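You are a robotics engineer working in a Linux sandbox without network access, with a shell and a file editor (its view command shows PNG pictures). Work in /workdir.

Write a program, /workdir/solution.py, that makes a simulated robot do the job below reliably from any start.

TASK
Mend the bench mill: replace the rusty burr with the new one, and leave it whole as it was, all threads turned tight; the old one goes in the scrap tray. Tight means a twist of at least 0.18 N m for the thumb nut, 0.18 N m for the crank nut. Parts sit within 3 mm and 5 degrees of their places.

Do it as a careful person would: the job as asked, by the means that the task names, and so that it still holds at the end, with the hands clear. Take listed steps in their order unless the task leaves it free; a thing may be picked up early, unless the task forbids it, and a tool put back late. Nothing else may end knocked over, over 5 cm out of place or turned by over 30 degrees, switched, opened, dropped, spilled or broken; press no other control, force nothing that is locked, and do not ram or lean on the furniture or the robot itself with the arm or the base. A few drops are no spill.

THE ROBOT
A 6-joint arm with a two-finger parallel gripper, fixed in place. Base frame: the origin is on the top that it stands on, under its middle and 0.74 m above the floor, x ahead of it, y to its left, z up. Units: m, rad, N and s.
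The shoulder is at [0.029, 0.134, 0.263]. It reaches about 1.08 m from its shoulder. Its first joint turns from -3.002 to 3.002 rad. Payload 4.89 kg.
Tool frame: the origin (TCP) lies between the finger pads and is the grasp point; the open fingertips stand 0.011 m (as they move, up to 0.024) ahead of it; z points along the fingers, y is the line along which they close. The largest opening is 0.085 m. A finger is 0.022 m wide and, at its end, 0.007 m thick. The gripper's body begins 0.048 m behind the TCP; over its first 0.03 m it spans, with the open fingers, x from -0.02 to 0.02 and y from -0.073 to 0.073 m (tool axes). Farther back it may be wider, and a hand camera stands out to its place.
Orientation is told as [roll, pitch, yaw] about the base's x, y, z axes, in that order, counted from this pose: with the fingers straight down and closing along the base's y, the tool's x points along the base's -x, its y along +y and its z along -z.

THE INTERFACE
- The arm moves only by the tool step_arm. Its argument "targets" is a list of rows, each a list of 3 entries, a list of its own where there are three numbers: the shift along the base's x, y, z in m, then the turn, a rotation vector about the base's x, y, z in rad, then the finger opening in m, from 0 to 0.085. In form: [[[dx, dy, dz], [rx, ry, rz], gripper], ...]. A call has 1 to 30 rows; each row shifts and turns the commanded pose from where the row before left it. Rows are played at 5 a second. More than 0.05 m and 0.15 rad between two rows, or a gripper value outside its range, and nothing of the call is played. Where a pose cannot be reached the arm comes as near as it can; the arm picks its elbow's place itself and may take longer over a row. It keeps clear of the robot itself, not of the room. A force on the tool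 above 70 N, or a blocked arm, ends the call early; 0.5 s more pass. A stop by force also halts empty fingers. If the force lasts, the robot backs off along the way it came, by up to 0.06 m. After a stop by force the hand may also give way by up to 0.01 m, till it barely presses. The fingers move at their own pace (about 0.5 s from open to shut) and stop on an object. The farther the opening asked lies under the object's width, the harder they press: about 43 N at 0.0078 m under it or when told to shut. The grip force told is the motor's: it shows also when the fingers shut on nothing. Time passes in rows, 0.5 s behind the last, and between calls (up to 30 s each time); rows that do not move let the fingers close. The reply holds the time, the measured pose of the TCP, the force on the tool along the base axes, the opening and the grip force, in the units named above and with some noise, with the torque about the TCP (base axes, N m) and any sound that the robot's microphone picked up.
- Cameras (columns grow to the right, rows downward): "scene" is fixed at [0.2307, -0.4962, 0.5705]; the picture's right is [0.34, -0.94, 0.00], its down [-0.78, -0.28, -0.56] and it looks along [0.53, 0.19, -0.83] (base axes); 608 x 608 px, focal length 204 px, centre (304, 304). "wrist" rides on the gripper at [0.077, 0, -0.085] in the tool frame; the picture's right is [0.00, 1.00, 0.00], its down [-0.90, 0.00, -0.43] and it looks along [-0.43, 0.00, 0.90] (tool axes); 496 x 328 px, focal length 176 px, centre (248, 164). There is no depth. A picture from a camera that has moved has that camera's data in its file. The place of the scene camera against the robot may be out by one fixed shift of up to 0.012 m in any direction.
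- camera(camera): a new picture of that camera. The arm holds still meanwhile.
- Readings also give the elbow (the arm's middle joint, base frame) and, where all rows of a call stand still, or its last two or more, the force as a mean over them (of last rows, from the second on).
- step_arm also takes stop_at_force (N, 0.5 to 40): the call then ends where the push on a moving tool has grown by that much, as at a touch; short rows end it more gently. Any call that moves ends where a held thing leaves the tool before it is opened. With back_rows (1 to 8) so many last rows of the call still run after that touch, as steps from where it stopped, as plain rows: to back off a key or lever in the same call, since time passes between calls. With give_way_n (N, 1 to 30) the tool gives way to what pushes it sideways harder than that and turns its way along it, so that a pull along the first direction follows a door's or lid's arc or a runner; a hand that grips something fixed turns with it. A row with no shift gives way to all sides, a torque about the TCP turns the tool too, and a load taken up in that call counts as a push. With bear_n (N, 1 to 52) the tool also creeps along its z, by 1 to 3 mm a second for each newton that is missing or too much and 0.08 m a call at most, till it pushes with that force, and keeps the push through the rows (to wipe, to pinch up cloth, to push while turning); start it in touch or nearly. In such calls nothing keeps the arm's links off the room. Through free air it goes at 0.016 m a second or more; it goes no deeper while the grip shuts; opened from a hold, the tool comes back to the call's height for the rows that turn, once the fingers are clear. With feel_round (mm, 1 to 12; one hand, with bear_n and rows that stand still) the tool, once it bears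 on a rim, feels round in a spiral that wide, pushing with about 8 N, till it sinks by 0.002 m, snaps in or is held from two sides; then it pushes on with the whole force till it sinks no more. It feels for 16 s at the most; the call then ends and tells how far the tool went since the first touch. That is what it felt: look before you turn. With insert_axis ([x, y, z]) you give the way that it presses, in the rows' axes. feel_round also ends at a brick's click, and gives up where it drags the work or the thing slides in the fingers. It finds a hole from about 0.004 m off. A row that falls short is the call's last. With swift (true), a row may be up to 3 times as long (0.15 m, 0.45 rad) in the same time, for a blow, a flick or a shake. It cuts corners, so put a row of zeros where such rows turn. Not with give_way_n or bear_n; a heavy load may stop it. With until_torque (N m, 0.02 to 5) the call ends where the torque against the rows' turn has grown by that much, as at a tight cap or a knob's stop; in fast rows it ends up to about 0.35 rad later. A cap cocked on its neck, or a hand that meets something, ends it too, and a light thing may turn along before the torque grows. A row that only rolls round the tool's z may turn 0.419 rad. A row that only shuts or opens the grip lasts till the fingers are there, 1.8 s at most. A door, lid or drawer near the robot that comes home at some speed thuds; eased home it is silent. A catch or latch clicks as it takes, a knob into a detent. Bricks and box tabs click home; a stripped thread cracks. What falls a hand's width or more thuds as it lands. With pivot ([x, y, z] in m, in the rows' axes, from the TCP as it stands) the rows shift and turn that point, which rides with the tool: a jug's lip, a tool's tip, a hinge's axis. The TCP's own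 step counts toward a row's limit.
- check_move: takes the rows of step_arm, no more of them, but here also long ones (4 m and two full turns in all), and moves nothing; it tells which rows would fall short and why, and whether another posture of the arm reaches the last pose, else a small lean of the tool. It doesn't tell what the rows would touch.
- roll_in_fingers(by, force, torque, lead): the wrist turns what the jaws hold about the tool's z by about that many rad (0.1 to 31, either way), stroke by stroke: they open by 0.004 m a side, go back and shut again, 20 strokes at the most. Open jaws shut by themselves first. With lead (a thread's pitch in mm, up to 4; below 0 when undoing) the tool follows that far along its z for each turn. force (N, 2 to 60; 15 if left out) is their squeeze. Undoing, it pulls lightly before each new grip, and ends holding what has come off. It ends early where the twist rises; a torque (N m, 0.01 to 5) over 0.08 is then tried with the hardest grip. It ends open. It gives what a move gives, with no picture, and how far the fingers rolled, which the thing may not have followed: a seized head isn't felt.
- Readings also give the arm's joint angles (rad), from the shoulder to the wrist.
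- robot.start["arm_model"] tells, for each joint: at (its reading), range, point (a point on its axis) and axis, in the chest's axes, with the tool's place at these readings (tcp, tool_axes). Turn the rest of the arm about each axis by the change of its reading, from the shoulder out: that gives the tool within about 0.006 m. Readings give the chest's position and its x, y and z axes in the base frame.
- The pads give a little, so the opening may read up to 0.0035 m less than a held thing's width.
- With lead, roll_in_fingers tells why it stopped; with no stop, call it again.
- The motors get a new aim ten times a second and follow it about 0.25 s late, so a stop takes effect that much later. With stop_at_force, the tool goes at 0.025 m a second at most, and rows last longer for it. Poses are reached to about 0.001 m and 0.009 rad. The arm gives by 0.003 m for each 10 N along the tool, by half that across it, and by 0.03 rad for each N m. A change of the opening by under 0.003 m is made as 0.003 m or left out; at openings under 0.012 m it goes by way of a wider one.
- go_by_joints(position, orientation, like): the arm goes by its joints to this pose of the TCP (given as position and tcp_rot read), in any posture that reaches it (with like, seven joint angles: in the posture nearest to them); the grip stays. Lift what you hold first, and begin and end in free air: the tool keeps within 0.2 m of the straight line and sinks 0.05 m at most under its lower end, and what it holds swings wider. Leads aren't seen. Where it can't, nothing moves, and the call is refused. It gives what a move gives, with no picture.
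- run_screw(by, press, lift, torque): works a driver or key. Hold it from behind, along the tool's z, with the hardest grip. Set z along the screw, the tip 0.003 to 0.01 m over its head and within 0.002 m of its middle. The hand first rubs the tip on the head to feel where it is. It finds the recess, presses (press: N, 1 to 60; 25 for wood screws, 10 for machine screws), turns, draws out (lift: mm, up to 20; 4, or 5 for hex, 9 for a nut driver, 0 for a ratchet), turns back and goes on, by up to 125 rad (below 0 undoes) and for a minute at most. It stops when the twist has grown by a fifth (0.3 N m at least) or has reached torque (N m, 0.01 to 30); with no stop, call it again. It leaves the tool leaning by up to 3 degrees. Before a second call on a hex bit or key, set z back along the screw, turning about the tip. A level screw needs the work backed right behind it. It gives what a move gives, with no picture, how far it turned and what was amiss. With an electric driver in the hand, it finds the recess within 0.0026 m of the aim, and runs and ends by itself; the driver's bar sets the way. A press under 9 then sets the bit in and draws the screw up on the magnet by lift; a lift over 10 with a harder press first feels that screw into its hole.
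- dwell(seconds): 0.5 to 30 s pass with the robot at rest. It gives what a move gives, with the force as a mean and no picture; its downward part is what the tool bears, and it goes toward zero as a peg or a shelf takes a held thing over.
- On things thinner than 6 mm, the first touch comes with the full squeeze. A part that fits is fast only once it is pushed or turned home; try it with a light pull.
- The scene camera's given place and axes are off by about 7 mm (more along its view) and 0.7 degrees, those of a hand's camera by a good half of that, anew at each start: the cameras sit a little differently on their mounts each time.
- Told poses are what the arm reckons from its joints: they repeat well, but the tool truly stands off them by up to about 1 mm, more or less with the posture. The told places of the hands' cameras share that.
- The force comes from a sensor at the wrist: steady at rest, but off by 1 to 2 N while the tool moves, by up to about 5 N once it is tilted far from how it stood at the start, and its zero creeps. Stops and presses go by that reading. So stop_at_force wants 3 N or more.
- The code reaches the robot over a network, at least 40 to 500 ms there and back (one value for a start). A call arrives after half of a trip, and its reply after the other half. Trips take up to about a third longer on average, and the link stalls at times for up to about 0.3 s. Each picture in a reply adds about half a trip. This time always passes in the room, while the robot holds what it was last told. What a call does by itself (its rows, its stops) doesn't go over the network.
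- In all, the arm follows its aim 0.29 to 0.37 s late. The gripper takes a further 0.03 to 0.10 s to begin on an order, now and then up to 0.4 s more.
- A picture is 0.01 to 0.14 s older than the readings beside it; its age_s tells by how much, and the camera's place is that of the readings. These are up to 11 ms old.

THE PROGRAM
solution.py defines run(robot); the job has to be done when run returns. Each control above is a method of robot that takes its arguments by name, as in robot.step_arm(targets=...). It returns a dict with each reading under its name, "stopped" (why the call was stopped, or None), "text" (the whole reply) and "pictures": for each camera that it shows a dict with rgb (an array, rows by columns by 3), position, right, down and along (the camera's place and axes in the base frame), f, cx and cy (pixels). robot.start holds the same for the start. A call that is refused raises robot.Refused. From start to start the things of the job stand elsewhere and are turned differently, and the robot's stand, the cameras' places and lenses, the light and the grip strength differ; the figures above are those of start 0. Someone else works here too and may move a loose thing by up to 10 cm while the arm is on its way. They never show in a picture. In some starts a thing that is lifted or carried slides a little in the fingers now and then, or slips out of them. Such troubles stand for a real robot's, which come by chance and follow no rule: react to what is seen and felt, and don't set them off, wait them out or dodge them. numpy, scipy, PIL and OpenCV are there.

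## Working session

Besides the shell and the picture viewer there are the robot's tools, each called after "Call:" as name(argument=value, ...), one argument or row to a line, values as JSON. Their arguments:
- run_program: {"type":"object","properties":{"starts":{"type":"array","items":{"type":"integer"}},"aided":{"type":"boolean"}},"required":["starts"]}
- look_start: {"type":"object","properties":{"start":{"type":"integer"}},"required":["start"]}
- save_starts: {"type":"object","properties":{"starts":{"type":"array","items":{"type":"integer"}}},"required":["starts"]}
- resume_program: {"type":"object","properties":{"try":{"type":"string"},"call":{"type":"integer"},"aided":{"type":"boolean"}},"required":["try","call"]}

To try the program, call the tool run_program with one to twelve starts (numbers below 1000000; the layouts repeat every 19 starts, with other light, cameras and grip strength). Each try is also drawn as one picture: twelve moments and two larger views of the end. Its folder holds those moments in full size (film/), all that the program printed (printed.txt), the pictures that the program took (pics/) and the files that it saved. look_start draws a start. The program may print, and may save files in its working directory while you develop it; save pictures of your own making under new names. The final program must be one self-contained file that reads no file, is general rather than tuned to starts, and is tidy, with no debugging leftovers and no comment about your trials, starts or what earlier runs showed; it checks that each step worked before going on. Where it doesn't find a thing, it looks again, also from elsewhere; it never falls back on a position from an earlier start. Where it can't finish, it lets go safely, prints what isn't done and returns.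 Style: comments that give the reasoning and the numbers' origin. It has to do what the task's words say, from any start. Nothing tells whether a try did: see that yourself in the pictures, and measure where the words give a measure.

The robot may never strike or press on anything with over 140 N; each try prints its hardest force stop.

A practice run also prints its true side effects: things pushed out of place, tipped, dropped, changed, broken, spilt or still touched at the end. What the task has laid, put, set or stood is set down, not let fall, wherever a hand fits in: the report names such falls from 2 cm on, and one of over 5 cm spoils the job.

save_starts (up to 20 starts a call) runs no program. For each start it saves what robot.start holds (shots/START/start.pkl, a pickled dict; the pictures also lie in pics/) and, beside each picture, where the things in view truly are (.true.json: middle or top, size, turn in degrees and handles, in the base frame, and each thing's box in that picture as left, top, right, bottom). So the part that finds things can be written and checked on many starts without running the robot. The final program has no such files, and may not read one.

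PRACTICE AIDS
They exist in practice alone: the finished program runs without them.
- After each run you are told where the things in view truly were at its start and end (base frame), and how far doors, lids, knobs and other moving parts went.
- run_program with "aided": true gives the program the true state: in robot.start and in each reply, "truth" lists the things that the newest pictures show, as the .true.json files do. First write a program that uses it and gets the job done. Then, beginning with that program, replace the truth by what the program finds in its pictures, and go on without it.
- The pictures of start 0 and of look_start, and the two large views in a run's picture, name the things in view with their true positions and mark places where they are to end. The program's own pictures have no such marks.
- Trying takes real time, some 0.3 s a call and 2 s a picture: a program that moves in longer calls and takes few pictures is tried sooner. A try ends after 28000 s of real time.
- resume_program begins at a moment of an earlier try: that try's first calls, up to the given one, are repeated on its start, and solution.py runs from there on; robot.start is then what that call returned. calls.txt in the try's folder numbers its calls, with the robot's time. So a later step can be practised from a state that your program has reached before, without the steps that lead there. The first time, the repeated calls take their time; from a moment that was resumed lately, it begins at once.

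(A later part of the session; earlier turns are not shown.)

```bash
cd /workdir && ls sol sol_v1 dev && wc -l sol/* && cat sol/10_head* sol/20_vision*
```

```text
dev:
base.py
build.sh
data.py
e1.py
e10.py
e11.py
e12.py
e13.py
e14.py
e2.py
e3.py
e4.py
e5.py
e6.py
e7.py
e8.py
e9.py
ed.py
exp.py
inject.py
lib.py
mont.py
ops.py
pm.py
sum.sh
trace.py
tv.sh
vz.py

sol:
10_head.py
20_vision.py
25_models.py
30_arm.py
40_job.py

sol_v1:
10_head.py
20_vision.py
25_models.py
30_arm.py
40_job.py
   46 sol/10_head.py
  232 sol/20_vision.py
  163 sol/25_models.py
  118 sol/30_arm.py
  790 sol/40_job.py
 1349 total
"""Mend the bench mill: take it apart, swap the burr, and build it up again.

Lengths are in m, angles in rad, forces in N. A pose on the table is (x, y, yaw).
The mill's own axes are u along its length and v along the crank.
"""
import cv2
import numpy as np
from scipy import ndimage
from scipy.spatial.transform import Rotation

UP = np.array([0.0, 0.0, 1.0])
STILL = np.zeros(3)


class Trouble(Exception):
    """A step did not work out."""


def heading(angle):
    return np.array([np.cos(angle), np.sin(angle)])


def wrap(angle, period=2 * np.pi):
    return (angle + period / 2) % period - period / 2


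def placed(points, pose):
    """Points of a thing's own frame, with the thing at this pose."""
    points = np.array(points, float)
    c, s = heading(pose[2])
    points[..., :2] = points[..., :2] @ [[c, s], [-s, c]] + pose[:2]
    return points


def ramp(value, low, high):
    return np.clip((value - low) / (high - low), 0, 1).astype(np.float32)


def circle(radius, z, u=0.0, v=0.0, count=16):
    angle = np.arange(count) * 2 * np.pi / count
    return np.column_stack([u + radius * np.cos(angle), v + radius * np.sin(angle), np.full(count, z)])


def lattice(xs, ys, zs):
    return np.stack(np.meshgrid(xs, ys, zs, indexing="ij"), -1).reshape(-1, 3).astype(float)


# ---------------------------------------------------------------- pictures

class View:
    """A picture, its camera, and maps of what its colours mean."""

    def __init__(self, picture, origin, axes, mount, covers):
        self.origin, self.axes = origin, axes
        self.focal = picture["f"]
        self.middle = np.array([picture["cx"], picture["cy"]]) - 0.5
        self.mount = mount      # the error of the camera's seat (shift, turn), shared by all views
        self.image = cv2.GaussianBlur(np.asarray(picture["rgb"], np.float32), (0, 0), 0.7)
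        self.hidden = np.zeros(self.image.shape[:2], np.uint8)
        for body in covers:
            paint(self.hidden, self.project(body), 4)
        self.maps = colour_maps(self.image, self.hidden == 0)

    def camera(self, mount=None):
        mount = self.mount if mount is None else mount
        return self.origin + self.axes @ mount[:3], self.axes @ Rotation.from_rotvec(mount[3:]).as_matrix()

    def project(self, points, mount=None):
        origin, axes = self.camera(mount)
        local = (points - origin) @ axes
        return self.middle + self.focal * local[..., :2] / np.maximum(local[..., 2:], 1e-3)

    def sample(self, layer, pixels, outside=0.0):
        pixels = np.clip(pixels, -9, 9999).astype(np.float32)
        return cv2.remap(layer, pixels[..., 0], pixels[..., 1], cv2.INTER_LINEAR, borderValue=outside)

    def plan(self, name, xs, ys, z):
        """A colour map as seen from straight above, true for things at height z."""
        points = lattice(xs, ys, [z]).reshape(len(xs), len(ys), 3)
        layer = self.sample(self.maps[name.removeprefix("not ")], self.project(points))
        return 1 - layer if name.startswith("not ") else layer


def paint(mask, pixels, margin):
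    hull = cv2.convexHull(np.clip(pixels, -3000, 3000).round().astype(np.int32))
    cv2.fillConvexPoly(mask, hull, 1)
    cv2.polylines(mask, [hull], True, 1, 2 * margin)


def colour_maps(image, clear):
    """Colours are taken as log ratios against the green table top, the largest thing in view.

    That cancels exposure and colour cast. The limits lie midway between the materials.
    """
    logs = np.log(image + 4)
    red, green, blue = np.moveaxis(logs, -1, 0)
    likely = clear & (green > red - 0.07) & (green > blue + 0.08) & (green > np.log(80))
    if likely.sum() > 200:
        logs = logs - np.median(logs[likely], axis=0)
    red, green, blue = np.moveaxis(logs, -1, 0)
    light, warm, yellow = logs.mean(-1), red - green, green - blue
    greenness = 0.35 * yellow - 0.65 * warm
    # The top has soft shadows but no sharp edges, so edges fence it off from pale things.
    slope = np.hypot(*np.gradient(cv2.GaussianBlur(light, (0, 0), 0.8)))
    top = clear & (greenness > -0.052) & (yellow > -0.13) & (yellow < 0.22) & (light > -1.3)
    labels, count = ndimage.label(ndimage.binary_opening(top & (slope < 0.045)))
    sizes = np.bincount(labels.ravel(), minlength=2)[1:]
    table = ndimage.binary_dilation(labels == 1 + sizes.argmax(), mask=top).astype(np.float32)
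    # Bare steel is grey against the table right beside it, which is greener in the shade.
    nearby = cv2.GaussianBlur(greenness * table, (0, 0), 10) / (cv2.GaussianBlur(table, (0, 0), 10) + 1e-3)
    grey = ramp(nearby - greenness, 0.015, 0.055)
    white = ramp(-greenness, 0.02, 0.04) * ramp(light, -0.7, -0.4) * ramp(-abs(warm), -0.25, -0.18)
    # Where polished metal mirrors a lamp, its colour is washed out.
    glare = (1 - table) * ramp(image[..., :2].min(-1), 225, 245) * ramp(light, 0.05, 0.12)
    plain = (1 - table) * ramp(-abs(warm - 0.06), -0.2, -0.14) * ramp(-abs(yellow + 0.1), -0.25, -0.15)
    maps = {
        "table": table,
        "grey": grey,
        "green": 1 - grey,
        "white": white,
        "clean table": table * (1 - white),
        "pale": plain * ramp(light, -0.6, -0.25),
        "dark": plain * ramp(-light, 0.05, 0.35),
        "blue": ramp(-yellow, 0.15, 0.28) * ramp(-warm, -0.04, 0.04),
        "copper": ramp(warm, 0.08, 0.18) * ramp(yellow, -0.03, 0.1),
        "red": ramp(warm, 0.3, 0.45) * ramp(-yellow, -0.22, -0.1),
        "brass": np.maximum(ramp(yellow, 0.15, 0.3) * ramp(-warm, -0.6, -0.45), glare),
    }
    return {name: layer * clear for name, layer in maps.items()}


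# ---------------------------------------------------------------- finding and measuring

def search(view, marks, centre, reach, yaws, step, count=3):
    """The poses near a place where the picture best shows a thing's coloured marks.

    Each group of marks scores the share that has its colour; all groups have to fit.
    """
    pad = int(max(np.hypot(*points[:, :2].T).max() for _, points in marks) / step) + 2
    size = 2 * int(reach / step) + 1
    ticks = (np.arange(size + 2 * pad) - size // 2 - pad) * step
    layers = [view.plan(name, centre[0] + ticks, centre[1] + ticks, points[:, 2].mean()) for name, points in marks]
    best, best_yaw = np.zeros((size, size), np.float32), np.zeros((size, size))
    for yaw in yaws:
        score = np.ones_like(best)
        for layer, (_, points) in zip(layers, marks):
            cells = np.round(placed(points, (0, 0, yaw))[:, :2] / step).astype(int) + pad
            score *= sum(layer[i:i + size, j:j + size] for i, j in cells) / len(cells)
        best_yaw[score > best] = yaw
        best = np.maximum(best, score)
    found, apart = [], int(0.02 / step)
    smooth = cv2.GaussianBlur(best, (0, 0), 1)
    for _ in range(count):
        i, j = np.unravel_index(smooth.argmax(), smooth.shape)
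        pose = np.array([centre[0] + ticks[i + pad], centre[1] + ticks[j + pad], best_yaw[i, j]])
        found.append((best[i, j] ** (1 / len(marks)), pose))
        smooth[max(i - apart, 0):i + apart + 1, max(j - apart, 0):j + apart + 1] = -1
    return found


def search_all(views, marks, centre, yaws):
    """The best score and pose that any of these pictures gives on the whole table."""
    return max((search(view, marks, centre, 0.6, yaws, 0.005, 1)[0] for view in views), key=lambda found: found[0])


class Solid:
    """A prism from `foot` to `rim`. The `edge` to measure is its "outline", "top" rim, a "hole" or None."""

    def __init__(self, rim, foot, normals, edge, axis=UP):
        self.rim, self.foot, self.normals, self.edge, self.axis = rim, foot, normals, edge, axis
        self.corners = np.vstack([rim, foot])
        self.top = self.corners[:, 2].max()

    def moved(self, shift, turn=Rotation.identity(), measured=True):
        return Solid(turn.apply(self.rim) + shift, turn.apply(self.foot) + shift, turn.apply(self.normals),
                     self.edge if measured else None, turn.apply(self.axis))

    def covers(self, point):
        return np.all(np.sum((point[:2] - self.rim[:, :2]) * self.normals[:, :2], 1) <= 0)


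def disc(radius, bottom, top, edge=None, u=0.0, v=0.0):
    count = max(24, int(radius * 2000))
    return Solid(circle(radius, top, u, v, count), circle(radius, bottom, u, v, count), circle(1, 0, count=count), edge)


def block(half_u, half_v, bottom, top, edge=None, v=0.0):
    outline, normals = [], []
    for normal in ([1, 0, 0], [-1, 0, 0], [0, 1, 0], [0, -1, 0]):
        along = np.abs(normal)[[1, 0, 2]] * [half_u, half_v, 0]
        for share in np.linspace(-0.98, 0.98, int(along.sum() / 0.002)):
            outline.append(np.multiply(normal, [half_u, half_v, 0]) + share * along + [0, v, 0])
            normals.append(normal)
    return Solid(outline + top * UP, outline + bottom * UP, np.array(normals, float), edge)


def visible_edges(view, solids, pose):
    """Edge points of a model (solids listed from its top down) that this view shows."""
    covered = view.hidden.copy()
    eye, axis = view.camera()[0], placed(solids[0].axis, (0, 0, pose[2]))
    order = 1 if (eye - placed(solids[0].rim[0], pose)) @ axis > 0 else -1      # a tipped thing may show its underside
    for index, solid in list(enumerate(solids))[::order]:
        if solid.edge:
            near, far = (solid.rim, solid.foot)[::order]
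            normals = placed(solid.normals, (0, 0, pose[2]))
            facing = (np.sum((eye - placed(near, pose)) * normals, 1) > 0) & (solid.edge == "outline")
            model = np.where(facing[:, None], far, near)
            points = placed(model, pose)
            pixels = view.project(points)
            shown = view.sample(covered.astype(np.float32), pixels[None], 1.0)[0] == 0
            shown &= np.all((pixels > 5) & (pixels < 2 * view.middle - 5), axis=1)
            along = view.project(points + 1e-4 * np.cross(axis, normals)) - pixels
            across = along[:, ::-1] * [1, -1] / (np.linalg.norm(along, axis=1, keepdims=True) + 1e-9)
            across *= np.sign(np.sum(across * (view.project(points + 1e-4 * normals) - pixels), 1))[:, None]
            if shown.any():
                yield index, model[shown], pixels[shown], across[shown]
        if solid.edge != "hole":
            paint(covered, view.project(placed(solid.corners, pose)), 2)


def nearest_edges(view, pixels, across, reach):
    """Where, within `reach` px across the model's edge, the colour changes most, and how much."""
    steps = np.arange(-reach - 1, reach + 1.01, 0.5)
    profile = view.sample(view.image, pixels[:, None] + steps[:, None] * across[:, None])
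    change = np.linalg.norm(profile[:, 2:] - profile[:, :-2], axis=2)
    steps = steps[2:-2]
    before, here, after = change[:, :-2], change[:, 1:-1], change[:, 2:]
    peaks = here * (here >= before) * (here >= after)
    pick = np.arange(len(pixels)), np.argmax(np.sqrt(peaks) * np.exp(-0.5 * (steps / reach) ** 2), axis=1)
    bend = np.minimum(before[pick] - 2 * here[pick] + after[pick], -1e-6)
    offset = steps[pick[1]] + np.clip(0.25 * (before[pick] - after[pick]) / bend, -0.25, 0.25)
    return pixels + offset[:, None] * across, ramp(peaks[pick], 4, 20)


def fit(views, solids, pose, reaches=(5, 3, 2, 1.5), calibrate=False):
    """Lay a model's edges on the pictures' edges. Gives the pose and the share that agrees.

    Blur moves an edge toward its dark or light side, so each solid may swell by a part of a pixel.
    With `calibrate`, views from all round also give the error of the camera's seat.
    """
    mount = views[0].mount
    state = np.concatenate([pose, mount, np.zeros(len(solids))])
    # How far each unknown may be off beforehand; the seat's figures are those stated for the camera.
    seat = [0.004] * 3 + [0.007] * 3 if calibrate else [1e-7] * 6
    spread = np.array([0.05, 0.05, 0.3] + seat + [0.3] * len(solids))
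    prior = state.copy()
    for reach in reaches:
        matches = [(view, index, points, across, *nearest_edges(view, pixels, across, reach))
                   for view in views for index, points, pixels, across in visible_edges(view, solids, state[:3])]
        if sum(len(match[2]) for match in matches) < 12:
            return np.array(pose), 0.0
        strength = np.concatenate([match[5] for match in matches])

        def misses(x):
            return np.concatenate([np.sum((view.project(placed(points, x), x[3:9]) - seen) * across, 1) + x[9 + index]
                                   for view, index, points, across, seen, _ in matches])

        miss = misses(state)
        slopes = np.column_stack([(misses(state + nudge) - miss) * 1e3 for nudge in np.diag(spread * 1e-3)])
        change = np.zeros(len(state))
        for scale in np.geomspace(reach, reach / 4, 5):
            weight = strength / (1 + ((miss + slopes @ change) / scale) ** 2) ** 2
            change = -np.linalg.solve(slopes.T * weight @ slopes + np.eye(len(state)),
                                      slopes.T * weight @ miss + (state - prior) / spread)
        state += change * spread
        if calibrate:
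            mount[:] = state[3:9]
    return state[:3], float(np.mean((abs(misses(state)) < 0.8) & (strength > 0.1)))



def best_fit(views, solids, guesses, reaches):
    """A fit can settle on the wrong edges, so it is started from several guesses."""
    return max((fit(views, solids, guess, reaches) for guess in guesses), key=lambda found: found[1])


def around(pose, radius):
    return pose + np.vstack([np.zeros(3), circle(radius, 0, count=6)])
```

```bash
cd /workdir && cat sol/25_models*
```

```text
# ---------------------------------------------------------------- the things
# Sizes are those of the mill's parts, as measured with the calibrated hand camera.

WIDE = 0.085            # the largest opening
TIP = 0.0237            # from the TCP to the ends of fingers shut on a nut
STUD = 0.072            # the two studs stand this far along u from the spindle
KNOB = 0.085            # and the crank's knob this far along v

BODY = [block(0.0897, 0.0537, 0.068, 0.076, "top"), block(0.1037, 0.0655, 0.0, 0.01, "outline")]
POSTS = [disc(0.006, 0.076, 0.178)] + [disc(0.006, 0.076, 0.116, u=u) for u in (-STUD, STUD)]

# Each part stands on z = 0 with its axis at u = v = 0.
THUMB_NUT, CRANK_NUT = ([disc(bore, 0.016, 0.016, "hole"), disc(0.0127, 0.008, 0.016, "outline"),
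                         disc(0.008, 0.0, 0.008, "outline"), disc(bore, 0.0, 0.0, "hole")] for bore in (0.003, 0.004))
CRANK = [disc(0.012, 0.008, 0.037, v=KNOB), disc(0.004, 0.012, 0.012, "hole"), disc(0.011, 0.0, 0.012, "outline"),
         block(0.007, 0.042, 0.004, 0.008, "outline", v=0.045)]
HOPPER = [disc(0.01, 0.036, 0.05), block(0.034, 0.004, 0.036, 0.042), disc(0.0345, 0.042, 0.042, "hole"),
          disc(0.0383, 0.03, 0.042), block(0.088, 0.0298, 0.0, 0.006, "outline")]
TRAY = block(0.067, 0.052, 0.0, 0.004)      # its floor
CUP = disc(0.033, 0.0, 0.04)
BURR = [disc(0.02, 0.022, 0.022, "hole"), disc(0.0249, 0.0, 0.022, "top")]

# Marks are (colour, points); a search looks for all of them together.
DECK_MARKS = [("pale", lattice(np.linspace(-0.08, 0.08, 5), [-0.046, 0.046], [0.076]))]
BARE_MARKS = [("table", np.vstack([lattice([-0.13, 0.13], [-0.04, 0, 0.04], [0]),
                                   lattice([-0.07, 0, 0.07], [-0.09, 0.09], [0])]))]
HOPPER_MARKS = [("copper", circle(0.03, 0.04)), ("dark", lattice([-0.08, -0.05, 0.05, 0.08], [-0.02, 0.02], [0.006]))]
CRANK_MARKS = [("blue", lattice([0], np.arange(0.025, 0.07, 0.005), [0.008])),
               ("copper", circle(0.004, 0.032, v=KNOB, count=4))]
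BURR_MARKS = [("grey", circle(0.0222, 0.022, count=24)), ("green", circle(0.011, 0.022, count=8)),
              ("green", circle(0.033, 0.022)), ("table", circle(0.045, 0.01))]
RUST_MARKS = [("copper", circle(0.0222, 0.022, count=24)), ("table", circle(0.045, 0.01))]
CUP_MARKS = [("white", np.vstack([circle(0.024, 0.038), circle(0.012, 0.038, count=8)])),
             ("clean table", circle(0.046, 0.038))]
TRAY_MARKS = [("red", lattice(np.linspace(-0.062, 0.062, 6), np.linspace(-0.047, 0.047, 5), [0.018]))]
TRAY_FLOOR = lattice(np.linspace(-0.05, 0.05, 35), np.linspace(-0.035, 0.035, 25), [0.012])
TRAY_YAWS = np.radians(np.arange(0, 180, 10))


def nut_marks(colour):
    return [(colour, circle(0.008, 0.012, count=8)), ("not " + colour, circle(0.022, 0.01))]


def raised(solids, z):
    return [solid.moved(z * UP) for solid in solids]


class Part:
    """A part of the mill. It is on the "mill", in the "hand", on the "table", in the "tray" or "lost"."""

    def __init__(self, name, solids, marks, seat, width, above, facing=None, lean=0.0, stroke=None, start=None,
                 tilts=(), handle=None):
        self.name = name
        self.upright = solids, marks, facing    # facing: the tool's yaw against its own; None if it is round
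        self.tilts = np.radians([0, *tilts])    # the ways in which it can come to rest, tipped about v
        self.handle = handle                    # the point to grip it by when it lies tipped
        self.lie(0.0)
        self.seat = np.array(seat, float)       # its foot's place in the mill's frame
        self.width = width                      # across the jaws
        self.open = min(width + 0.015, WIDE)
        self.shut = width - 0.01                # well under its width, for the full squeeze
        self.above = above                      # the TCP's height over its foot when gripped
        self.lean = lean
        self.stroke = stroke                    # a nut: how far the hand has room to turn it at a time
        self.start = start                      # a nut: its foot's height where the thread begins
        self.where = "mill"
        self.pose = None                        # where it lies, or was last seen
        self.turn = 0.0                         # the tool's yaw against its own in the present grip
        self.blocked = []                       # tool yaws at which the fingers met something beside it
        self.mill = None                        # the mill's pose as measured from over the seat
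        self.home = None                        # its pose in that frame, as the gripping hand saw it

    def lie(self, tilt):
        """Model the part as tipped so far. Its origin is then on the floor under its handle."""
        self.tilt, (self.solids, self.marks, self.facing) = tilt, self.upright
        if tilt:
            turn = Rotation.from_rotvec([0, tilt, 0])
            handle = turn.apply(self.handle)
            shift = -np.append(handle[:2], min(turn.apply(solid.corners)[:, 2].min() for solid in self.solids))
            self.solids, self.handle_height = [solid.moved(shift, turn) for solid in self.solids], handle[2] + shift[2]
            if self.facing is not None:         # a nut's marks are those of a blob, which suits any tilt
                self.marks = [(colour, turn.apply(points) + shift) for colour, points in self.marks]
            self.facing = None if tilt > 3 else 0.0


def hand_shape(opening):
    """Convex pieces of the hand in the tool frame: two fingers, palm, side box, camera, wrist."""
    # The fingers swing forward as they shut.
    tip = np.interp(opening, [0.026, 0.05, 0.076, 0.085], [TIP, 0.0208, 0.0142, 0.0107])
    half = opening / 2
    fingers = [np.vstack([lattice([-0.012, 0.012], [half, half + 0.009], [tip, tip - 0.02]),
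                          lattice([-0.02, 0.02], [half - 0.004, half + 0.014, half + 0.032], [tip - 0.05]),
                          lattice([-0.02, 0.02], [0.01, 0.04, 0.07], [-0.08])]) * [1, side, 1] for side in (-1, 1)]
    return fingers + [lattice([-0.02, 0.025], [-0.04, 0, 0.04], [-0.048, -0.08]),
                      lattice([-0.055, -0.035], [-0.025, 0, 0.025], [-0.083, -0.12]),
                      lattice([0.05, 0.075, 0.1], [-0.025, 0, 0.025], [-0.083, -0.115]),
                      np.vstack([circle(0.04 if z > -0.17 else 0.062, z) for z in np.arange(-0.09, -0.3, -0.03)])]


def attitude(yaw, lean):
    """The tool's turn from fingers-down: leaning its body toward `yaw`, the camera uppermost."""
    return Rotation.from_euler("xyz", [0, lean, yaw])


def from_tool(points, position, turn):
    return turn.apply(points * [-1, 1, -1]) + position


class Bench:
    """Where the table top is bare, and how high things on it may stand.

    Space through which any picture shows the top is empty; all else counts as filled.
    """
    CELL = 0.01

    def __init__(self, views, centre):
        ticks, levels = np.arange(-0.7, 0.7, self.CELL), np.arange(0, 0.3, 0.015)
        self.corner = centre + ticks[0]
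        space = lattice(centre[0] + ticks, centre[1] + ticks, levels).reshape(len(ticks), -1, 3)
        empty = np.zeros(space.shape[:2], bool)
        for view in views:
            pixels = view.project(space)
            empty |= view.sample(view.maps["table"], pixels) > 0.9
            empty |= (view.sample(view.maps["red"], pixels) > 0.9) & (space[..., 2] > 0.025)    # over the tray
        empty = empty.reshape(len(ticks), len(ticks), -1)
        self.places = space.reshape(len(ticks), len(ticks), -1, 3)[:, :, 0, :2]
        self.bare = empty[..., 0]
        self.inside = np.zeros(self.bare.shape, np.uint8)
        paint(self.inside, cv2.boxPoints(cv2.minAreaRect(cv2.findNonZero(self.bare.astype(np.uint8)))), 1)
        self.to_edge = ndimage.distance_transform_edt(self.inside) * self.CELL
        self.fixed = np.where(empty.any(2), levels[empty.argmax(2)], 0.3) * ndimage.binary_erosion(self.inside, iterations=2)

    def cells(self, points):
        index = np.round((points[..., :2] - self.corner) / self.CELL).astype(int)
        return tuple(np.moveaxis(np.clip(index, 0, len(self.bare) - 1), -1, 0))

    def is_open(self, place):
        """Whether a place is on the table and not under something tall."""
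        return self.inside[self.cells(place)] and self.fixed[self.cells(place)] < 0.05

    def footprint(self, solid, pose, margin):
        mask = np.zeros(self.bare.shape, np.uint8)
        paint(mask, ((placed(solid.corners, pose)[:, :2] - self.corner) / self.CELL)[:, ::-1], 0)
        return ndimage.distance_transform_edt(mask == 0) <= margin / self.CELL

    def forget(self, solid, pose):
        """Take a known thing, and the fringe that it hid, out of the fixed heights."""
        self.fixed[self.footprint(solid, pose, 0.025)] = 0

    def note(self, solid, pose):
        """Add a thing that the pictures do not outline against the top."""
        self.fixed = np.maximum(self.fixed, self.footprint(solid, pose, 0) * solid.top)

    def heights(self, things, margin):
        """The fixed heights with these (solids, pose) added, all widened by a margin."""
        heights = self.fixed.copy()
        for solids, pose in things:
            for solid in solids:
                heights = np.maximum(heights, self.footprint(solid, pose, 0) * solid.top)
        radius = int(round(margin / self.CELL))
        return cv2.dilate(heights, cv2.getStructuringElement(cv2.MORPH_ELLIPSE, (2 * radius + 1,) * 2))
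```

```bash
cd /workdir && cat sol/30_arm*
```

```text
# ---------------------------------------------------------------- the arm

WRIST = 0.242           # from the TCP back to the wrist's cross joint, by the arm model


class Arm:
    """Rows shift the commanded pose, so that is tracked here; a stop sets it to the measured one."""

    def __init__(self, robot):
        self.robot, self.now = robot, robot.start
        self.grip = min(WIDE, self.now["width"])
        self.pivot = np.array(self.now["arm_model"]["point"][0][:2])
        # The camera is rigid on the hand. Placing it by the TCP's reading keeps sight and touch in one frame.
        picture = self.now["pictures"]["wrist"]
        axes = Rotation.from_matrix(np.array([picture["right"], picture["down"], picture["along"]]).T)
        self.eye = self.rotation.inv().apply(picture["position"] - self.position), self.rotation.inv() * axes
        self.mount = np.zeros(6)
        self.resync()

    position = property(lambda self: np.array(self.now["position"], float))
    rotation = property(lambda self: Rotation.from_euler("xyz", self.now["tcp_rot"]))
    force = property(lambda self: np.array(self.now["contact_force"], float))
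    twist = property(lambda self: self.now["moment"][2])
    width = property(lambda self: self.now["width"])

    def resync(self):
        self.aim, self.turn = self.position, self.rotation
        joints, (_, self.lean, yaw) = self.now["joint angles"], self.now["tcp_rot"]
        wound = joints[0] - joints[-1]      # tells how many times round the yaw is
        self.yaw = wound + wrap(yaw - wound)

    def swing(self, place, yaw=0.0, lean=0.0):
        """The first joint's angle for a tool pose; the wrist runs 0.134 to the left of that joint."""
        x, y = np.moveaxis(place[..., :2] + WRIST * np.sin(lean) * heading(yaw) - self.pivot, -1, 0)
        return np.arctan2(y, x) - np.arcsin(0.134 / np.maximum(np.hypot(x, y), 0.134))

    def wrist_underside(self, position, yaw, lean):
        """Points under the two wrist joints, which lie 0.1 nearer the base and come low as the tool leans."""
        back, left = attitude(yaw, lean).apply(UP), np.append(heading(self.swing(position, yaw, lean) + np.pi / 2), 0)
        inward = np.cross(back, left)
        joint = position + WRIST * back + 0.1 * inward / np.linalg.norm(inward)
        return np.vstack([joint - shift * left + circle(0.06, -0.06) for shift in (0, 0.067, 0.134)])

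    def wound(self, yaw, place, period=2 * np.pi):
        """Of the yaws that serve alike, the one nearest the middle of the last joint's range."""
        middle = self.swing(place)
        return middle + wrap(yaw - middle, period)

    def play(self, rows, **options):
        """Play rows of (shift, turn, opening). True if a touch or the like ended them early."""
        steps = np.array([np.concatenate(row[:2]) for row in rows])
        # The robot rounds each row to 0.1 mm; rounding the running sum keeps that from adding up.
        steps = np.diff(np.cumsum(steps, 0).round(4), axis=0, prepend=0).round(4)
        targets = [[step[:3].tolist(), step[3:].tolist(), round(float(row[2]), 4)] for step, row in zip(steps, rows)]
        for first in range(0, len(targets), 30):
            batch = targets[first:first + 30]
            self.now = self.robot.step_arm(targets=batch, **options)
            self.grip = batch[-1][2]
            if self.now["stopped"] or "bear_n" in options:
                self.resync()
                return bool(self.now["stopped"])
            for shift, turn, _ in batch:
                self.aim, self.turn = self.aim + shift, Rotation.from_rotvec(turn) * self.turn
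                self.yaw += turn[2]
        return False

    def line(self, start, end, pace, spin=0.135):
        """Rows from one (position, yaw, lean) to another, within a row's limits of 0.05 m and 0.15 rad."""
        shift = end[0] - start[0]
        count = int(np.ceil(max(np.linalg.norm(shift) / pace, np.hypot(end[1] - start[1], end[2] - start[2]) / spin, 1)))
        turns = [attitude(*angles) for angles in np.linspace(start[1:], end[1:], count + 1)]
        return [(shift / count, (after * before.inv()).as_rotvec(), self.grip) for before, after in zip(turns, turns[1:])]

    def move(self, *stations, pace=0.045, **options):
        """Go through (position, yaw, lean) stations in straight lines."""
        here = (self.aim, self.yaw, self.lean)
        rows = []
        for station in stations:
            rows += self.line(here, station, pace)
            here = station
        # A stop leaves the commanded pose a little askew; the first row takes that out.
        askew = attitude(self.yaw, self.lean) * self.turn.inv()
        rows[0] = (rows[0][0], (Rotation.from_rotvec(rows[0][1]) * askew).as_rotvec(), self.grip)
        if askew.magnitude() > 0.012:
            rows[:1] = [(rows[0][0] / 2, rows[0][1] / 2, self.grip)] * 2
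        if self.play(rows, **options):
            return True
        self.yaw, self.lean = here[1:]
        return False

    def to_height(self, z, **options):
        return self.move((np.append(self.aim[:2], z), self.yaw, self.lean), **options)

    def feel_to(self, z, force=4):
        """Go up or down until something pushes back. True if it did."""
        return self.to_height(z, pace=0.003, stop_at_force=force)

    def roll(self, angle, grip, pace=0.4):
        """Rows that only roll the upright tool; such rows may turn 0.419 rad."""
        count = int(np.ceil(abs(angle) / pace))
        return [(STILL, UP * angle / count, grip) for _ in range(count)]

    def jaws(self, opening):
        self.play([(STILL, STILL, opening)])

    def reaches(self, position, yaw, lean):
        """Whether the arm gets there, by way of a point high above, without meeting itself."""
        above = np.append(position[:2], max(self.aim[2], position[2]))
        rows = self.line((self.aim, self.yaw, self.lean), (above, yaw, lean), 1.0, 1.0) + [(position - above, STILL, self.grip)]
        return "would fall short" not in self.robot.check_move(targets=[[a.tolist(), b.tolist(), c] for a, b, c in rows])

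    def look(self):
        """A picture from the hand, with the hand itself masked out."""
        hand = [from_tool(piece, self.position, self.rotation) for piece in hand_shape(self.width)[:3]]
        return View(self.robot.camera(camera="wrist")["pictures"]["wrist"], self.position + self.rotation.apply(self.eye[0]),
                    (self.rotation * self.eye[1]).as_matrix(), self.mount, hand)
```

```bash
cd /workdir && sed -n 1,400p sol/40_job.py
```

```text
# ---------------------------------------------------------------- the job

SURVEY = 0.45           # from this height a picture takes in a whole table
HOVER = 0.25            # the fingertips clear the crank's knob (0.191) by 35 mm
LEAN = 0.63             # the spindle stands 80 mm over the burr, so only a leaning palm gets past it
PITCH = 0.00125         # of all three threads
PADS = 15000            # N/m: how far the pads and the wrist give beyond what the TCP's reading shows
TIGHT = 0.3             # N m: 0.18 is asked; the rest covers the wrist sensor's error of about 0.03


def relative(pose, frame):
    """A pose as seen from another."""
    return np.append(placed(pose[:2] - frame[:2], (0, 0, -frame[2])), wrap(pose[2] - frame[2]))


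def gap(a, b):
    """How far a point 70 mm out on a thing moves between two poses, at the most."""
    return np.linalg.norm(a[:2] - b[:2]) + 0.07 * abs(wrap(a[2] - b[2]))


class Job:
    def __init__(self, robot):
        self.arm = Arm(robot)
        # The fingertips reach 24 mm past the TCP; `above` keeps them 2 to 3 mm over a part's foot.
        # A nut can rest on its head's and neck's edges, on its head's side, or upside down.
        nut = dict(width=0.025, above=0.0265, tilts=(63, 90, 180), handle=(0, 0, 0.012))
        self.crank_nut = Part("crank nut", CRANK_NUT, nut_marks("dark"), (0, 0, 0.166), stroke=1.5 * np.pi,
                              start=0.1733, **nut)
        self.crank = Part("crank", CRANK, CRANK_MARKS, (0, 0, 0.154), 0.023, 0.0265, facing=-np.pi / 2,
                          tilts=(86, -86), handle=(0, KNOB, 0.023))
        # Beside the hopper's bowl the fingers have room for a quarter turn.
        self.thumb_nuts = [Part("thumb nut", THUMB_NUT, nut_marks("brass"), (u, 0, 0.104), stroke=np.pi / 2,
                                start=0.1103, **nut) for u in (STUD, -STUD)]
        self.hopper = Part("hopper", HOPPER, HOPPER_MARKS, (0, 0, 0.098), 0.076, 0.049, facing=0.0)
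        self.old_burr = Part("rusty burr", BURR, RUST_MARKS, (0, 0, 0.076), 0.05, 0.032, lean=LEAN)
        self.new_burr = Part("new burr", BURR, BURR_MARKS, (0, 0, 0.076), 0.05, 0.032, lean=LEAN)
        self.new_burr.where = "lost"
        self.stack = [self.crank_nut, self.crank, *self.thumb_nuts, self.hopper]
        self.parts = self.stack + [self.old_burr, self.new_burr]
        self.mill = self.bench = self.tray = self.burr_yaw = None
        self.swept = self.arm.swing(self.arm.position)      # the farthest that the first joint has turned right

    # ------------------------------------------------------------ what stands where

    def held(self):
        return next((part for part in self.parts if part.where == "hand"), None)

    def mill_solids(self, measured=()):
        """The mill as it stands now. Its body's edges are measured, and those of the parts named."""
        solids = POSTS + BODY
        for part in self.parts:
            if part.where == "mill":
                solids = [solid.moved(part.seat, measured=part in measured) for solid in part.solids] + solids
        return sorted(solids, key=lambda solid: -solid.top)

    def mill_marks(self):
        marks = list(DECK_MARKS)
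        for part in (self.hopper, self.crank):
            if part.where == "mill":
                marks += [(colour, points + part.seat) for colour, points in part.marks]
        return marks if len(marks) > 1 else marks + BARE_MARKS

    def heights(self, margin, mill=True, but=None):
        things = [(part.solids, part.pose) for part in self.parts if part.where == "table" and part is not but]
        return self.bench.heights(things + [(self.mill_solids(), self.mill)] * mill, margin)

    def floor_at(self, place):
        """The height of what a thing at this place would lie on."""
        tops = [solid.top for solid in self.mill_solids() if solid.covers(relative(place, self.mill))]
        return max(tops, default=TRAY.top * TRAY.covers(relative(place, self.tray)))

    def headroom(self, heights, position, yaw, lean, opening):
        """How far the hand could sink from this pose before it meets something."""
        points = from_tool(np.vstack(hand_shape(opening)), position, attitude(yaw, lean))
        return np.min(points[:, 2] - heights[self.bench.cells(points)])

    def overswing(self, place, yaw=0.0, lean=0.0):
        """How much farther the first joint turns for this pose than the thumb nuts need anyway.

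        The shoulder sticks out to the arm's left and sweeps the table behind it as the arm turns right.
        """
        needed = min(self.arm.swing(placed(nut.seat, self.mill)) for nut in self.thumb_nuts)
        return np.maximum(needed - self.arm.swing(place, yaw, lean), 0)

    # ------------------------------------------------------------ getting about

    def lose(self, part, how):
        part.where, part.pose = "lost", np.append(self.arm.position[:2], self.arm.yaw - part.turn)
        part.lie(0.0)
        raise Trouble(f"the {part.name} {how}")

    def check_hold(self):
        part = self.held()
        if part and self.arm.width < part.width - 0.005:
            self.lose(part, "slipped out of the fingers")

    def go(self, *stations):
        # Where the shoulder sweeps new ground it goes slowly, so that a brush does not become a knock.
        swing = self.arm.swing(*stations[-1])
        stopped = self.arm.move(*stations, pace=0.012 if swing < self.swept - 0.01 else 0.045)
        self.swept = min(self.swept, swing)
        self.check_hold()
        if stopped or np.linalg.norm(self.arm.position - stations[-1][0]) > 0.005:
            self.arm.resync()
            raise Trouble("the arm did not get to where it was sent")

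    def go_height(self, z):
        self.go((np.append(self.arm.aim[:2], z), self.arm.yaw, self.arm.lean))

    def feel_to(self, z, force=4):
        touched = self.arm.feel_to(z, force)
        self.check_hold()
        return touched

    def clear_level(self, start, end):
        """The TCP's height that passes 15 mm over everything between two (x, y, yaw, lean)."""
        if not self.bench:
            return 0.0
        heights, part, level = self.heights(0.02), self.held(), 0.0
        for x, y, yaw, lean in np.linspace(start, end, 30):
            level = max(level, -self.headroom(heights, np.array([x, y, 0]), yaw, lean, WIDE))
            for solid in part.solids if part else ():
                under = heights[self.bench.cells(placed(solid.corners, (x, y, yaw - part.turn)))]
                level = max(level, under.max() + part.above)
        return level + 0.015

    def travel(self, place, z, yaw, lean=0.0):
        """Up, across and down."""
        arm = self.arm
        level = max(z, arm.aim[2], self.clear_level((*arm.aim[:2], arm.yaw, arm.lean), (*place[:2], yaw, lean)))
        stations = [(np.append(arm.aim[:2], level), arm.yaw, arm.lean), (np.append(place[:2], level), yaw, lean),
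                    (np.append(place[:2], z), yaw, lean)]
        # The arm lags its aim, so a station is repeated to keep it from cutting that corner.
        self.go(*[station for station in stations for _ in range(2)])

    def look_at(self, place, z, side=0.0):
        """A picture of a place, taken from its left as the arm sees it, or from so much farther round."""
        bearing = np.arctan2(*(place[:2] - self.arm.pivot)[::-1]) + np.pi / 2 + side
        stand = place[:2] + 0.3 * z * heading(bearing)
        if not self.held():
            self.arm.grip = WIDE
        self.travel(stand, z, self.arm.wound(bearing + np.pi, stand))
        return self.arm.look()

    def lookouts(self, place):
        """Pictures of a place from ever more sides, each with how far round it to search."""
        for z, side, reach in ((0.3, 0, 0.16), (0.3, -1.3, 0.16), (SURVEY, 0, 0.5), (SURVEY, -1.3, 0.5), (SURVEY, 1.3, 0.5)):
            try:
                yield self.look_at(place, z, side), reach
            except Trouble:
                self.check_hold()

    # ------------------------------------------------------------ looking

    def spot_mill(self, view, near, reach):
        for score, pose in search(view, self.mill_marks(), near, reach, np.radians(np.arange(0, 360, 5)), 0.004):
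            if self.mill is not None and self.crank.where != "mill":        # then both ends look alike
                pose[2] = self.mill[2] + wrap(pose[2] - self.mill[2], np.pi)
            pose, agreement = fit([view], self.mill_solids([self.hopper]), pose)
            if score > 0.55 and agreement > 0.5:
                return pose
        return None

    def survey(self):
        """Find the mill, calibrate the hand camera on it, and map the table round it."""
        arm, views = self.arm, []
        arm.grip = WIDE
        for bearing in (0.0, -0.7, 0.7, -1.4, 1.4):
            stand = arm.pivot + 0.52 * heading(bearing)
            self.travel(stand, SURVEY, bearing)
            views.append(arm.look())
            self.mill = self.spot_mill(views[-1], stand, 0.55)
            if self.mill is not None:
                break
        else:
            raise Trouble("the mill is nowhere to be seen")
        # A look back from 45 degrees farther round shows what slopes away behind tall things.
        stand = placed(self.mill[:2] - arm.pivot, (*arm.pivot, np.pi / 4))
        self.travel(stand, SURVEY, arm.wound(np.arctan2(*(self.mill[:2] - stand)[::-1]), stand))
        views.append(arm.look())
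        first = arm.wound(self.mill[2], self.mill, np.pi / 2) - 0.75 * np.pi
        self.travel(self.mill, SURVEY, first)
        close = [arm.look()]
        pose = self.spot_mill(close[0], self.mill, 0.15)
        if pose is None:
            raise Trouble("the mill is not where it seemed to be")
        self.travel(pose, HOVER, first)
        for quarter in range(4):
            if quarter:
                arm.play(arm.roll(np.pi / 2, WIDE) + [(STILL, STILL, WIDE)])
            close.append(arm.look())
        arm.mount[:] = 0
        self.mill, agreement = fit(close, self.mill_solids([self.hopper]), pose, (6, 5, 4, 3, 2, 1.5, 1.5), True)
        if agreement < 0.7:
            raise Trouble("the pictures of the mill do not agree")
        views += close
        bench = Bench(views, self.mill[:2])
        bench.forget(BODY[1], self.mill)
        self.tray = search_all(views, TRAY_MARKS, self.mill, TRAY_YAWS)[1]
        # The white cup's wall mirrors the green top; only its mouth stands out.
        score, pose = search_all(views, CUP_MARKS, self.mill, [0])
        if score > 0.85:
            bench.note(CUP, pose)
        self.bench = bench
        # A true burr is a ring in the same place from every side.
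        self.new_burr.pose = self.mill.copy()
        rings = [found for view in views for found in search(view, BURR_MARKS, self.mill, 0.6, [0], 0.002, 1)]
        rings = [(score, pose) for score, pose in rings if score > 0.75]
        if rings:
            self.new_burr.pose = max(rings, key=lambda ring: sum(s for s, p in rings if gap(p, ring[1]) < 0.015))[1]
            self.new_burr.where = "table"
            bench.forget(BURR[1], self.new_burr.pose)

    def sightings(self, part, view, near, reach, level):
        """Scores and poses where a picture has the colours of a part lying at that level, its twin aside."""
        yaws = [0] if part.upright[2] is None else np.radians(np.arange(0, 360, 5))
        twins = [other for other in self.parts if other.name == part.name and other.where == "table" and other is not part]
        marks = [(colour, points + level * UP) for colour, points in part.marks]
        return [(score, pose) for score, pose in search(view, marks, near, reach, yaws, 0.002)
                if score > 0.65 and abs(self.floor_at(pose) - level) < 0.012
                and all(np.linalg.norm(pose[:2] - twin.pose[:2]) > 0.015 for twin in twins)]

    def spot(self, part, view):
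        """The pose of a part that stands upright on the table near where it was last seen, or None."""
        for _, pose in self.sightings(part, view, part.pose, 0.15, 0.0):
            pose, agreement = best_fit([view], part.solids, around(pose, 0.003), (4, 3, 2, 1.5))
            if agreement > 0.72:
                return pose
        return None

    def examine(self, part, place, floor):
        """Look at a place from three sides. True if the part is there; its pose and tilt are then set."""
        arm, views = self.arm, []
        yaws = arm.swing(place) + np.radians([-120, 0, 120])
        z = max(floor + 0.08, self.clear_level((*place[:2], yaws[0], 0), (*place[:2], yaws[-1], 0)))
        if not arm.reaches(np.append(place[:2], z), yaws[1], 0.0):
            return False
        for yaw in yaws:
            self.travel(place, z, yaw)
            views.append(arm.look())
        results = [(0.6, 0.0, None)]
        for tilt in part.tilts:
            part.lie(tilt)
            reach = 0.02 + (KNOB if part is self.crank else 0)
            found = [found for view in views for found in self.sightings(part, view, place, reach, floor)]
            if found:
                guesses = around(max(found, key=lambda sighting: sighting[0])[1], 0.003)
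                if part.stroke and part.facing is not None:     # a blob does not tell which way the nut points
                    guesses = [guess + turn * UP for guess in guesses[::2] for turn in np.radians(np.arange(0, 360, 30))]
                pose, agreement = best_fit(views, raised(part.solids, floor), guesses, (5, 3, 2, 1.5))
                results.append((agreement, tilt, pose))
        _, tilt, pose = max(results, key=lambda result: result[0])
        part.lie(tilt)
        if pose is not None:
            part.pose = pose
        return pose is not None

    def find(self, part):
        """Find a stray part on the table, the mill's deck or the hopper's plate. Gives its floor's height."""
        tried = []
        for view, reach in self.lookouts(part.pose.copy()):
            found = []
            for tilt in part.tilts if part is self.crank else [0.0]:
                part.lie(tilt)
                found += self.sightings(part, view, part.pose, reach, 0.0)
                for level in (BODY[0].top, self.thumb_nuts[0].seat[2]):
                    found += self.sightings(part, view, self.mill, 0.1, level)
            part.lie(0.0)
            for _, place in sorted(found, key=lambda sighting: -sighting[0])[:3]:
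                if self.bench.is_open(place) and all(np.linalg.norm(place[:2] - old[:2]) > 0.015 for old in tried):
                    tried.append(place)
                    if self.examine(part, place, self.floor_at(place)):
                        return self.floor_at(place)
        if part.mill is not None and np.linalg.norm(part.pose[:2] - placed(part.seat, self.mill)[:2]) < 0.015:
            part.where = "mill"
            raise Trouble(f"the {part.name} lies nowhere loose, so it has dropped onto its post")
        raise Trouble(f"the {part.name} is nowhere to be seen")

    def find_mill(self):
        for view, reach in self.lookouts(self.mill.copy()):
            pose = self.spot_mill(view, self.mill, reach)
            if pose is not None:
                self.mill = pose
                return
        raise Trouble("the mill is nowhere to be seen")

    def find_tray(self):
        for view, reach in self.lookouts(self.tray.copy()):
            score, pose = search(view, TRAY_MARKS, self.tray, reach, TRAY_YAWS, 0.004, 1)[0]
            if score > 0.75:
                self.tray = pose
                return view
        raise Trouble("the scrap tray is nowhere to be seen")

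    def scrap_in_tray(self):
        """The rusty ring covers an eighth of the tray's floor or more, however it lies."""
        view = self.find_tray()
        rust = view.maps["copper"] * (1 - view.maps["red"])
        return np.mean(view.sample(rust, view.project(placed(TRAY_FLOOR, self.tray))[None]) > 0.5) > 0.05

    def see_between_fingers(self, part, guess, foot):
        """A part's pose as the gripping hand sees it."""
        pose, agreement = best_fit([self.arm.look()], raised(part.solids, foot), around(guess, 0.003), (7, 5, 3, 2, 1.5))
        if agreement < 0.45 or np.linalg.norm(pose[:2] - guess[:2]) > 0.007:
            raise Trouble(f"the {part.name} is not between the fingers as it should be")
        if part.facing is None:
            pose[2] = guess[2]
        return pose

    # ------------------------------------------------------------ choosing grips and places

    def grip_point(self, part, place, yaw, foot=0.0):
        # Leaning pads meet the ring at their ends, 3 mm ahead of the TCP.
        return np.append(place[:2] + 0.003 * bool(part.lean) * heading(yaw), foot + part.above)

    def clearance(self, part, heights, place, yaw, foot=0.0):
        """The open hand's headroom at a part there."""
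        return self.headroom(heights, self.grip_point(part, place, yaw, foot), yaw, part.lean, part.open)

    def cramped(self, part, heights, place, yaw):
        """Whether this is a nut that leaves the fingers no room to turn and grip it crosswise."""
        return bool(part.stroke) and min(self.clearance(part, heights, place, yaw + turn)
                                         for turn in (np.pi / 4, np.pi / 2)) < -0.008

    def choose_yaw(self, part, pose, foot=0.0, mill=True):
        """The tool's yaw for a grip: clear of other things, and with the least swing of the shoulder.

        The map errs on the high side, so as a last resort the hand may go by feel into what it shows as filled.
        """
        arm = self.arm
        if part.facing is None:
            yaws = arm.swing(pose) + np.radians(np.arange(-150, 61 if part.stroke else 151, 10))
        else:
            yaws = [arm.wound(pose[2] + part.facing + half, pose) for half in (0, np.pi)]
        costs = np.full(len(yaws), np.inf)
        for margin in (0.03, 0.02, 0.01, 0.0):
            heights = self.heights(margin, mill, but=part)
            overlap = -np.minimum([self.clearance(part, heights, pose, yaw, foot) + 0.002 for yaw in yaws], 0)
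            cramped = np.array([self.cramped(part, heights, pose, yaw) for yaw in yaws])
            costs = np.minimum(costs, np.where(overlap < 0.04, 50 * overlap + 0.5 * cramped - 5 * margin, np.inf))
        costs += [self.overswing(pose, yaw, part.lean) + 0.02 * abs(yaw - arm.yaw)
                  + 2 * sum(np.cos(yaw - blocked) ** 2 for blocked in part.blocked) for yaw in yaws]
        for cost, yaw in sorted(zip(costs, yaws)):
            if cost < np.inf and arm.reaches(self.grip_point(part, pose, yaw, foot), yaw, part.lean):
                return yaw
        raise Trouble(f"the hand has no room at the {part.name}")

    def tipping_poses(self, part, pose):
        """Two tool poses, to grip a tipped part and to set it down up to a quarter turn nearer upright, or None.

        The hand leans by 50 degrees to one side and 40 to the other, where its camera comes near the table.
        """
        arm, heights, height = self.arm, self.heights(0.01), part.handle_height
        turn = min(abs(part.tilt), np.pi / 2)
        leans = 0.55 * turn, -0.45 * turn
        # The fingertips end just past the handle, shifted so that their lower corner clears the table.
        past = height / 4
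        corner = height - past * np.cos(leans[0]) - 0.011 * np.sin(leans[0])
        offset = [min(corner - 0.0015, 0) / np.sin(leans[0]), 0, TIP - past]
        turns = np.radians(np.arange(0, 360, 30)) if part.facing is None else [np.pi * (part.tilt < 0)]
        yaws = [arm.wound(pose[2] + turn, pose) for turn in turns]
        for yaw in sorted(yaws, key=lambda yaw: max(self.overswing(pose, yaw, lean) for lean in leans)):
            poses = [(np.append(pose[:2], z) + attitude(yaw, lean).apply(offset), yaw, lean)
                     for z, lean in zip((height, max(height, 0.013)), leans)]
            wrists = np.vstack([arm.wrist_underside(*end) for end in poses])
            if (np.all(wrists[:, 2] > heights[self.bench.cells(wrists)])
                    and all(self.headroom(heights, *end, part.open) > -0.004 and arm.reaches(*end) for end in poses)):
                return poses
        return None

    def free_spot(self, part):
        """A bare place nearby for the held part, with room to take it up again, and the tool's yaw there."""
        arm, bench = self.arm, self.bench
        heights = self.heights(0.02)
        room = ndimage.distance_transform_edt(bench.bare & (heights == 0)) * bench.CELL
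        places = bench.places[::2, ::2][room[::2, ::2] > 0.03]
        if self.new_burr.where == "table":      # the leaning hand needs more room round that
            places = places[np.linalg.norm(places - self.new_burr.pose[:2], axis=1) > 0.14]
        # Near the table's edge, a part that slips would be lost.
        cost = (np.linalg.norm(places - arm.aim[:2], axis=1) + 2 * self.overswing(places)
                + 2 * np.maximum(0.14 - bench.to_edge[bench.cells(places)], 0))
        corners = np.vstack([solid.corners for solid in part.solids])
        for place in places[np.argsort(cost)]:
            yaws = arm.swing(place) + np.radians(np.arange(-120, 61 if part.stroke and not part.tilt else 121, 30))
            for yaw in sorted(yaws, key=lambda yaw: abs(yaw - arm.yaw) + 9 * self.overswing(place, yaw, part.lean)):
                pose = np.append(place, yaw - part.turn)
                if (room[bench.cells(placed(corners, pose))].min() > 0.015
                        and self.clearance(part, heights, place, yaw) > -0.008 and not self.cramped(part, heights, place, yaw)
                        and (not part.tilt or self.tipping_poses(part, pose))
                        and arm.reaches(self.grip_point(part, place, yaw), yaw, part.lean)):
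                    return place, yaw
        raise Trouble(f"there is no room to put the {part.name} down")

    # ------------------------------------------------------------ picking up and setting down

    def grasp(self, part):
        self.arm.jaws(part.shut)
        if abs(self.arm.width - part.width) > 0.004:
            self.lose(part, "is not where the fingers shut")
```

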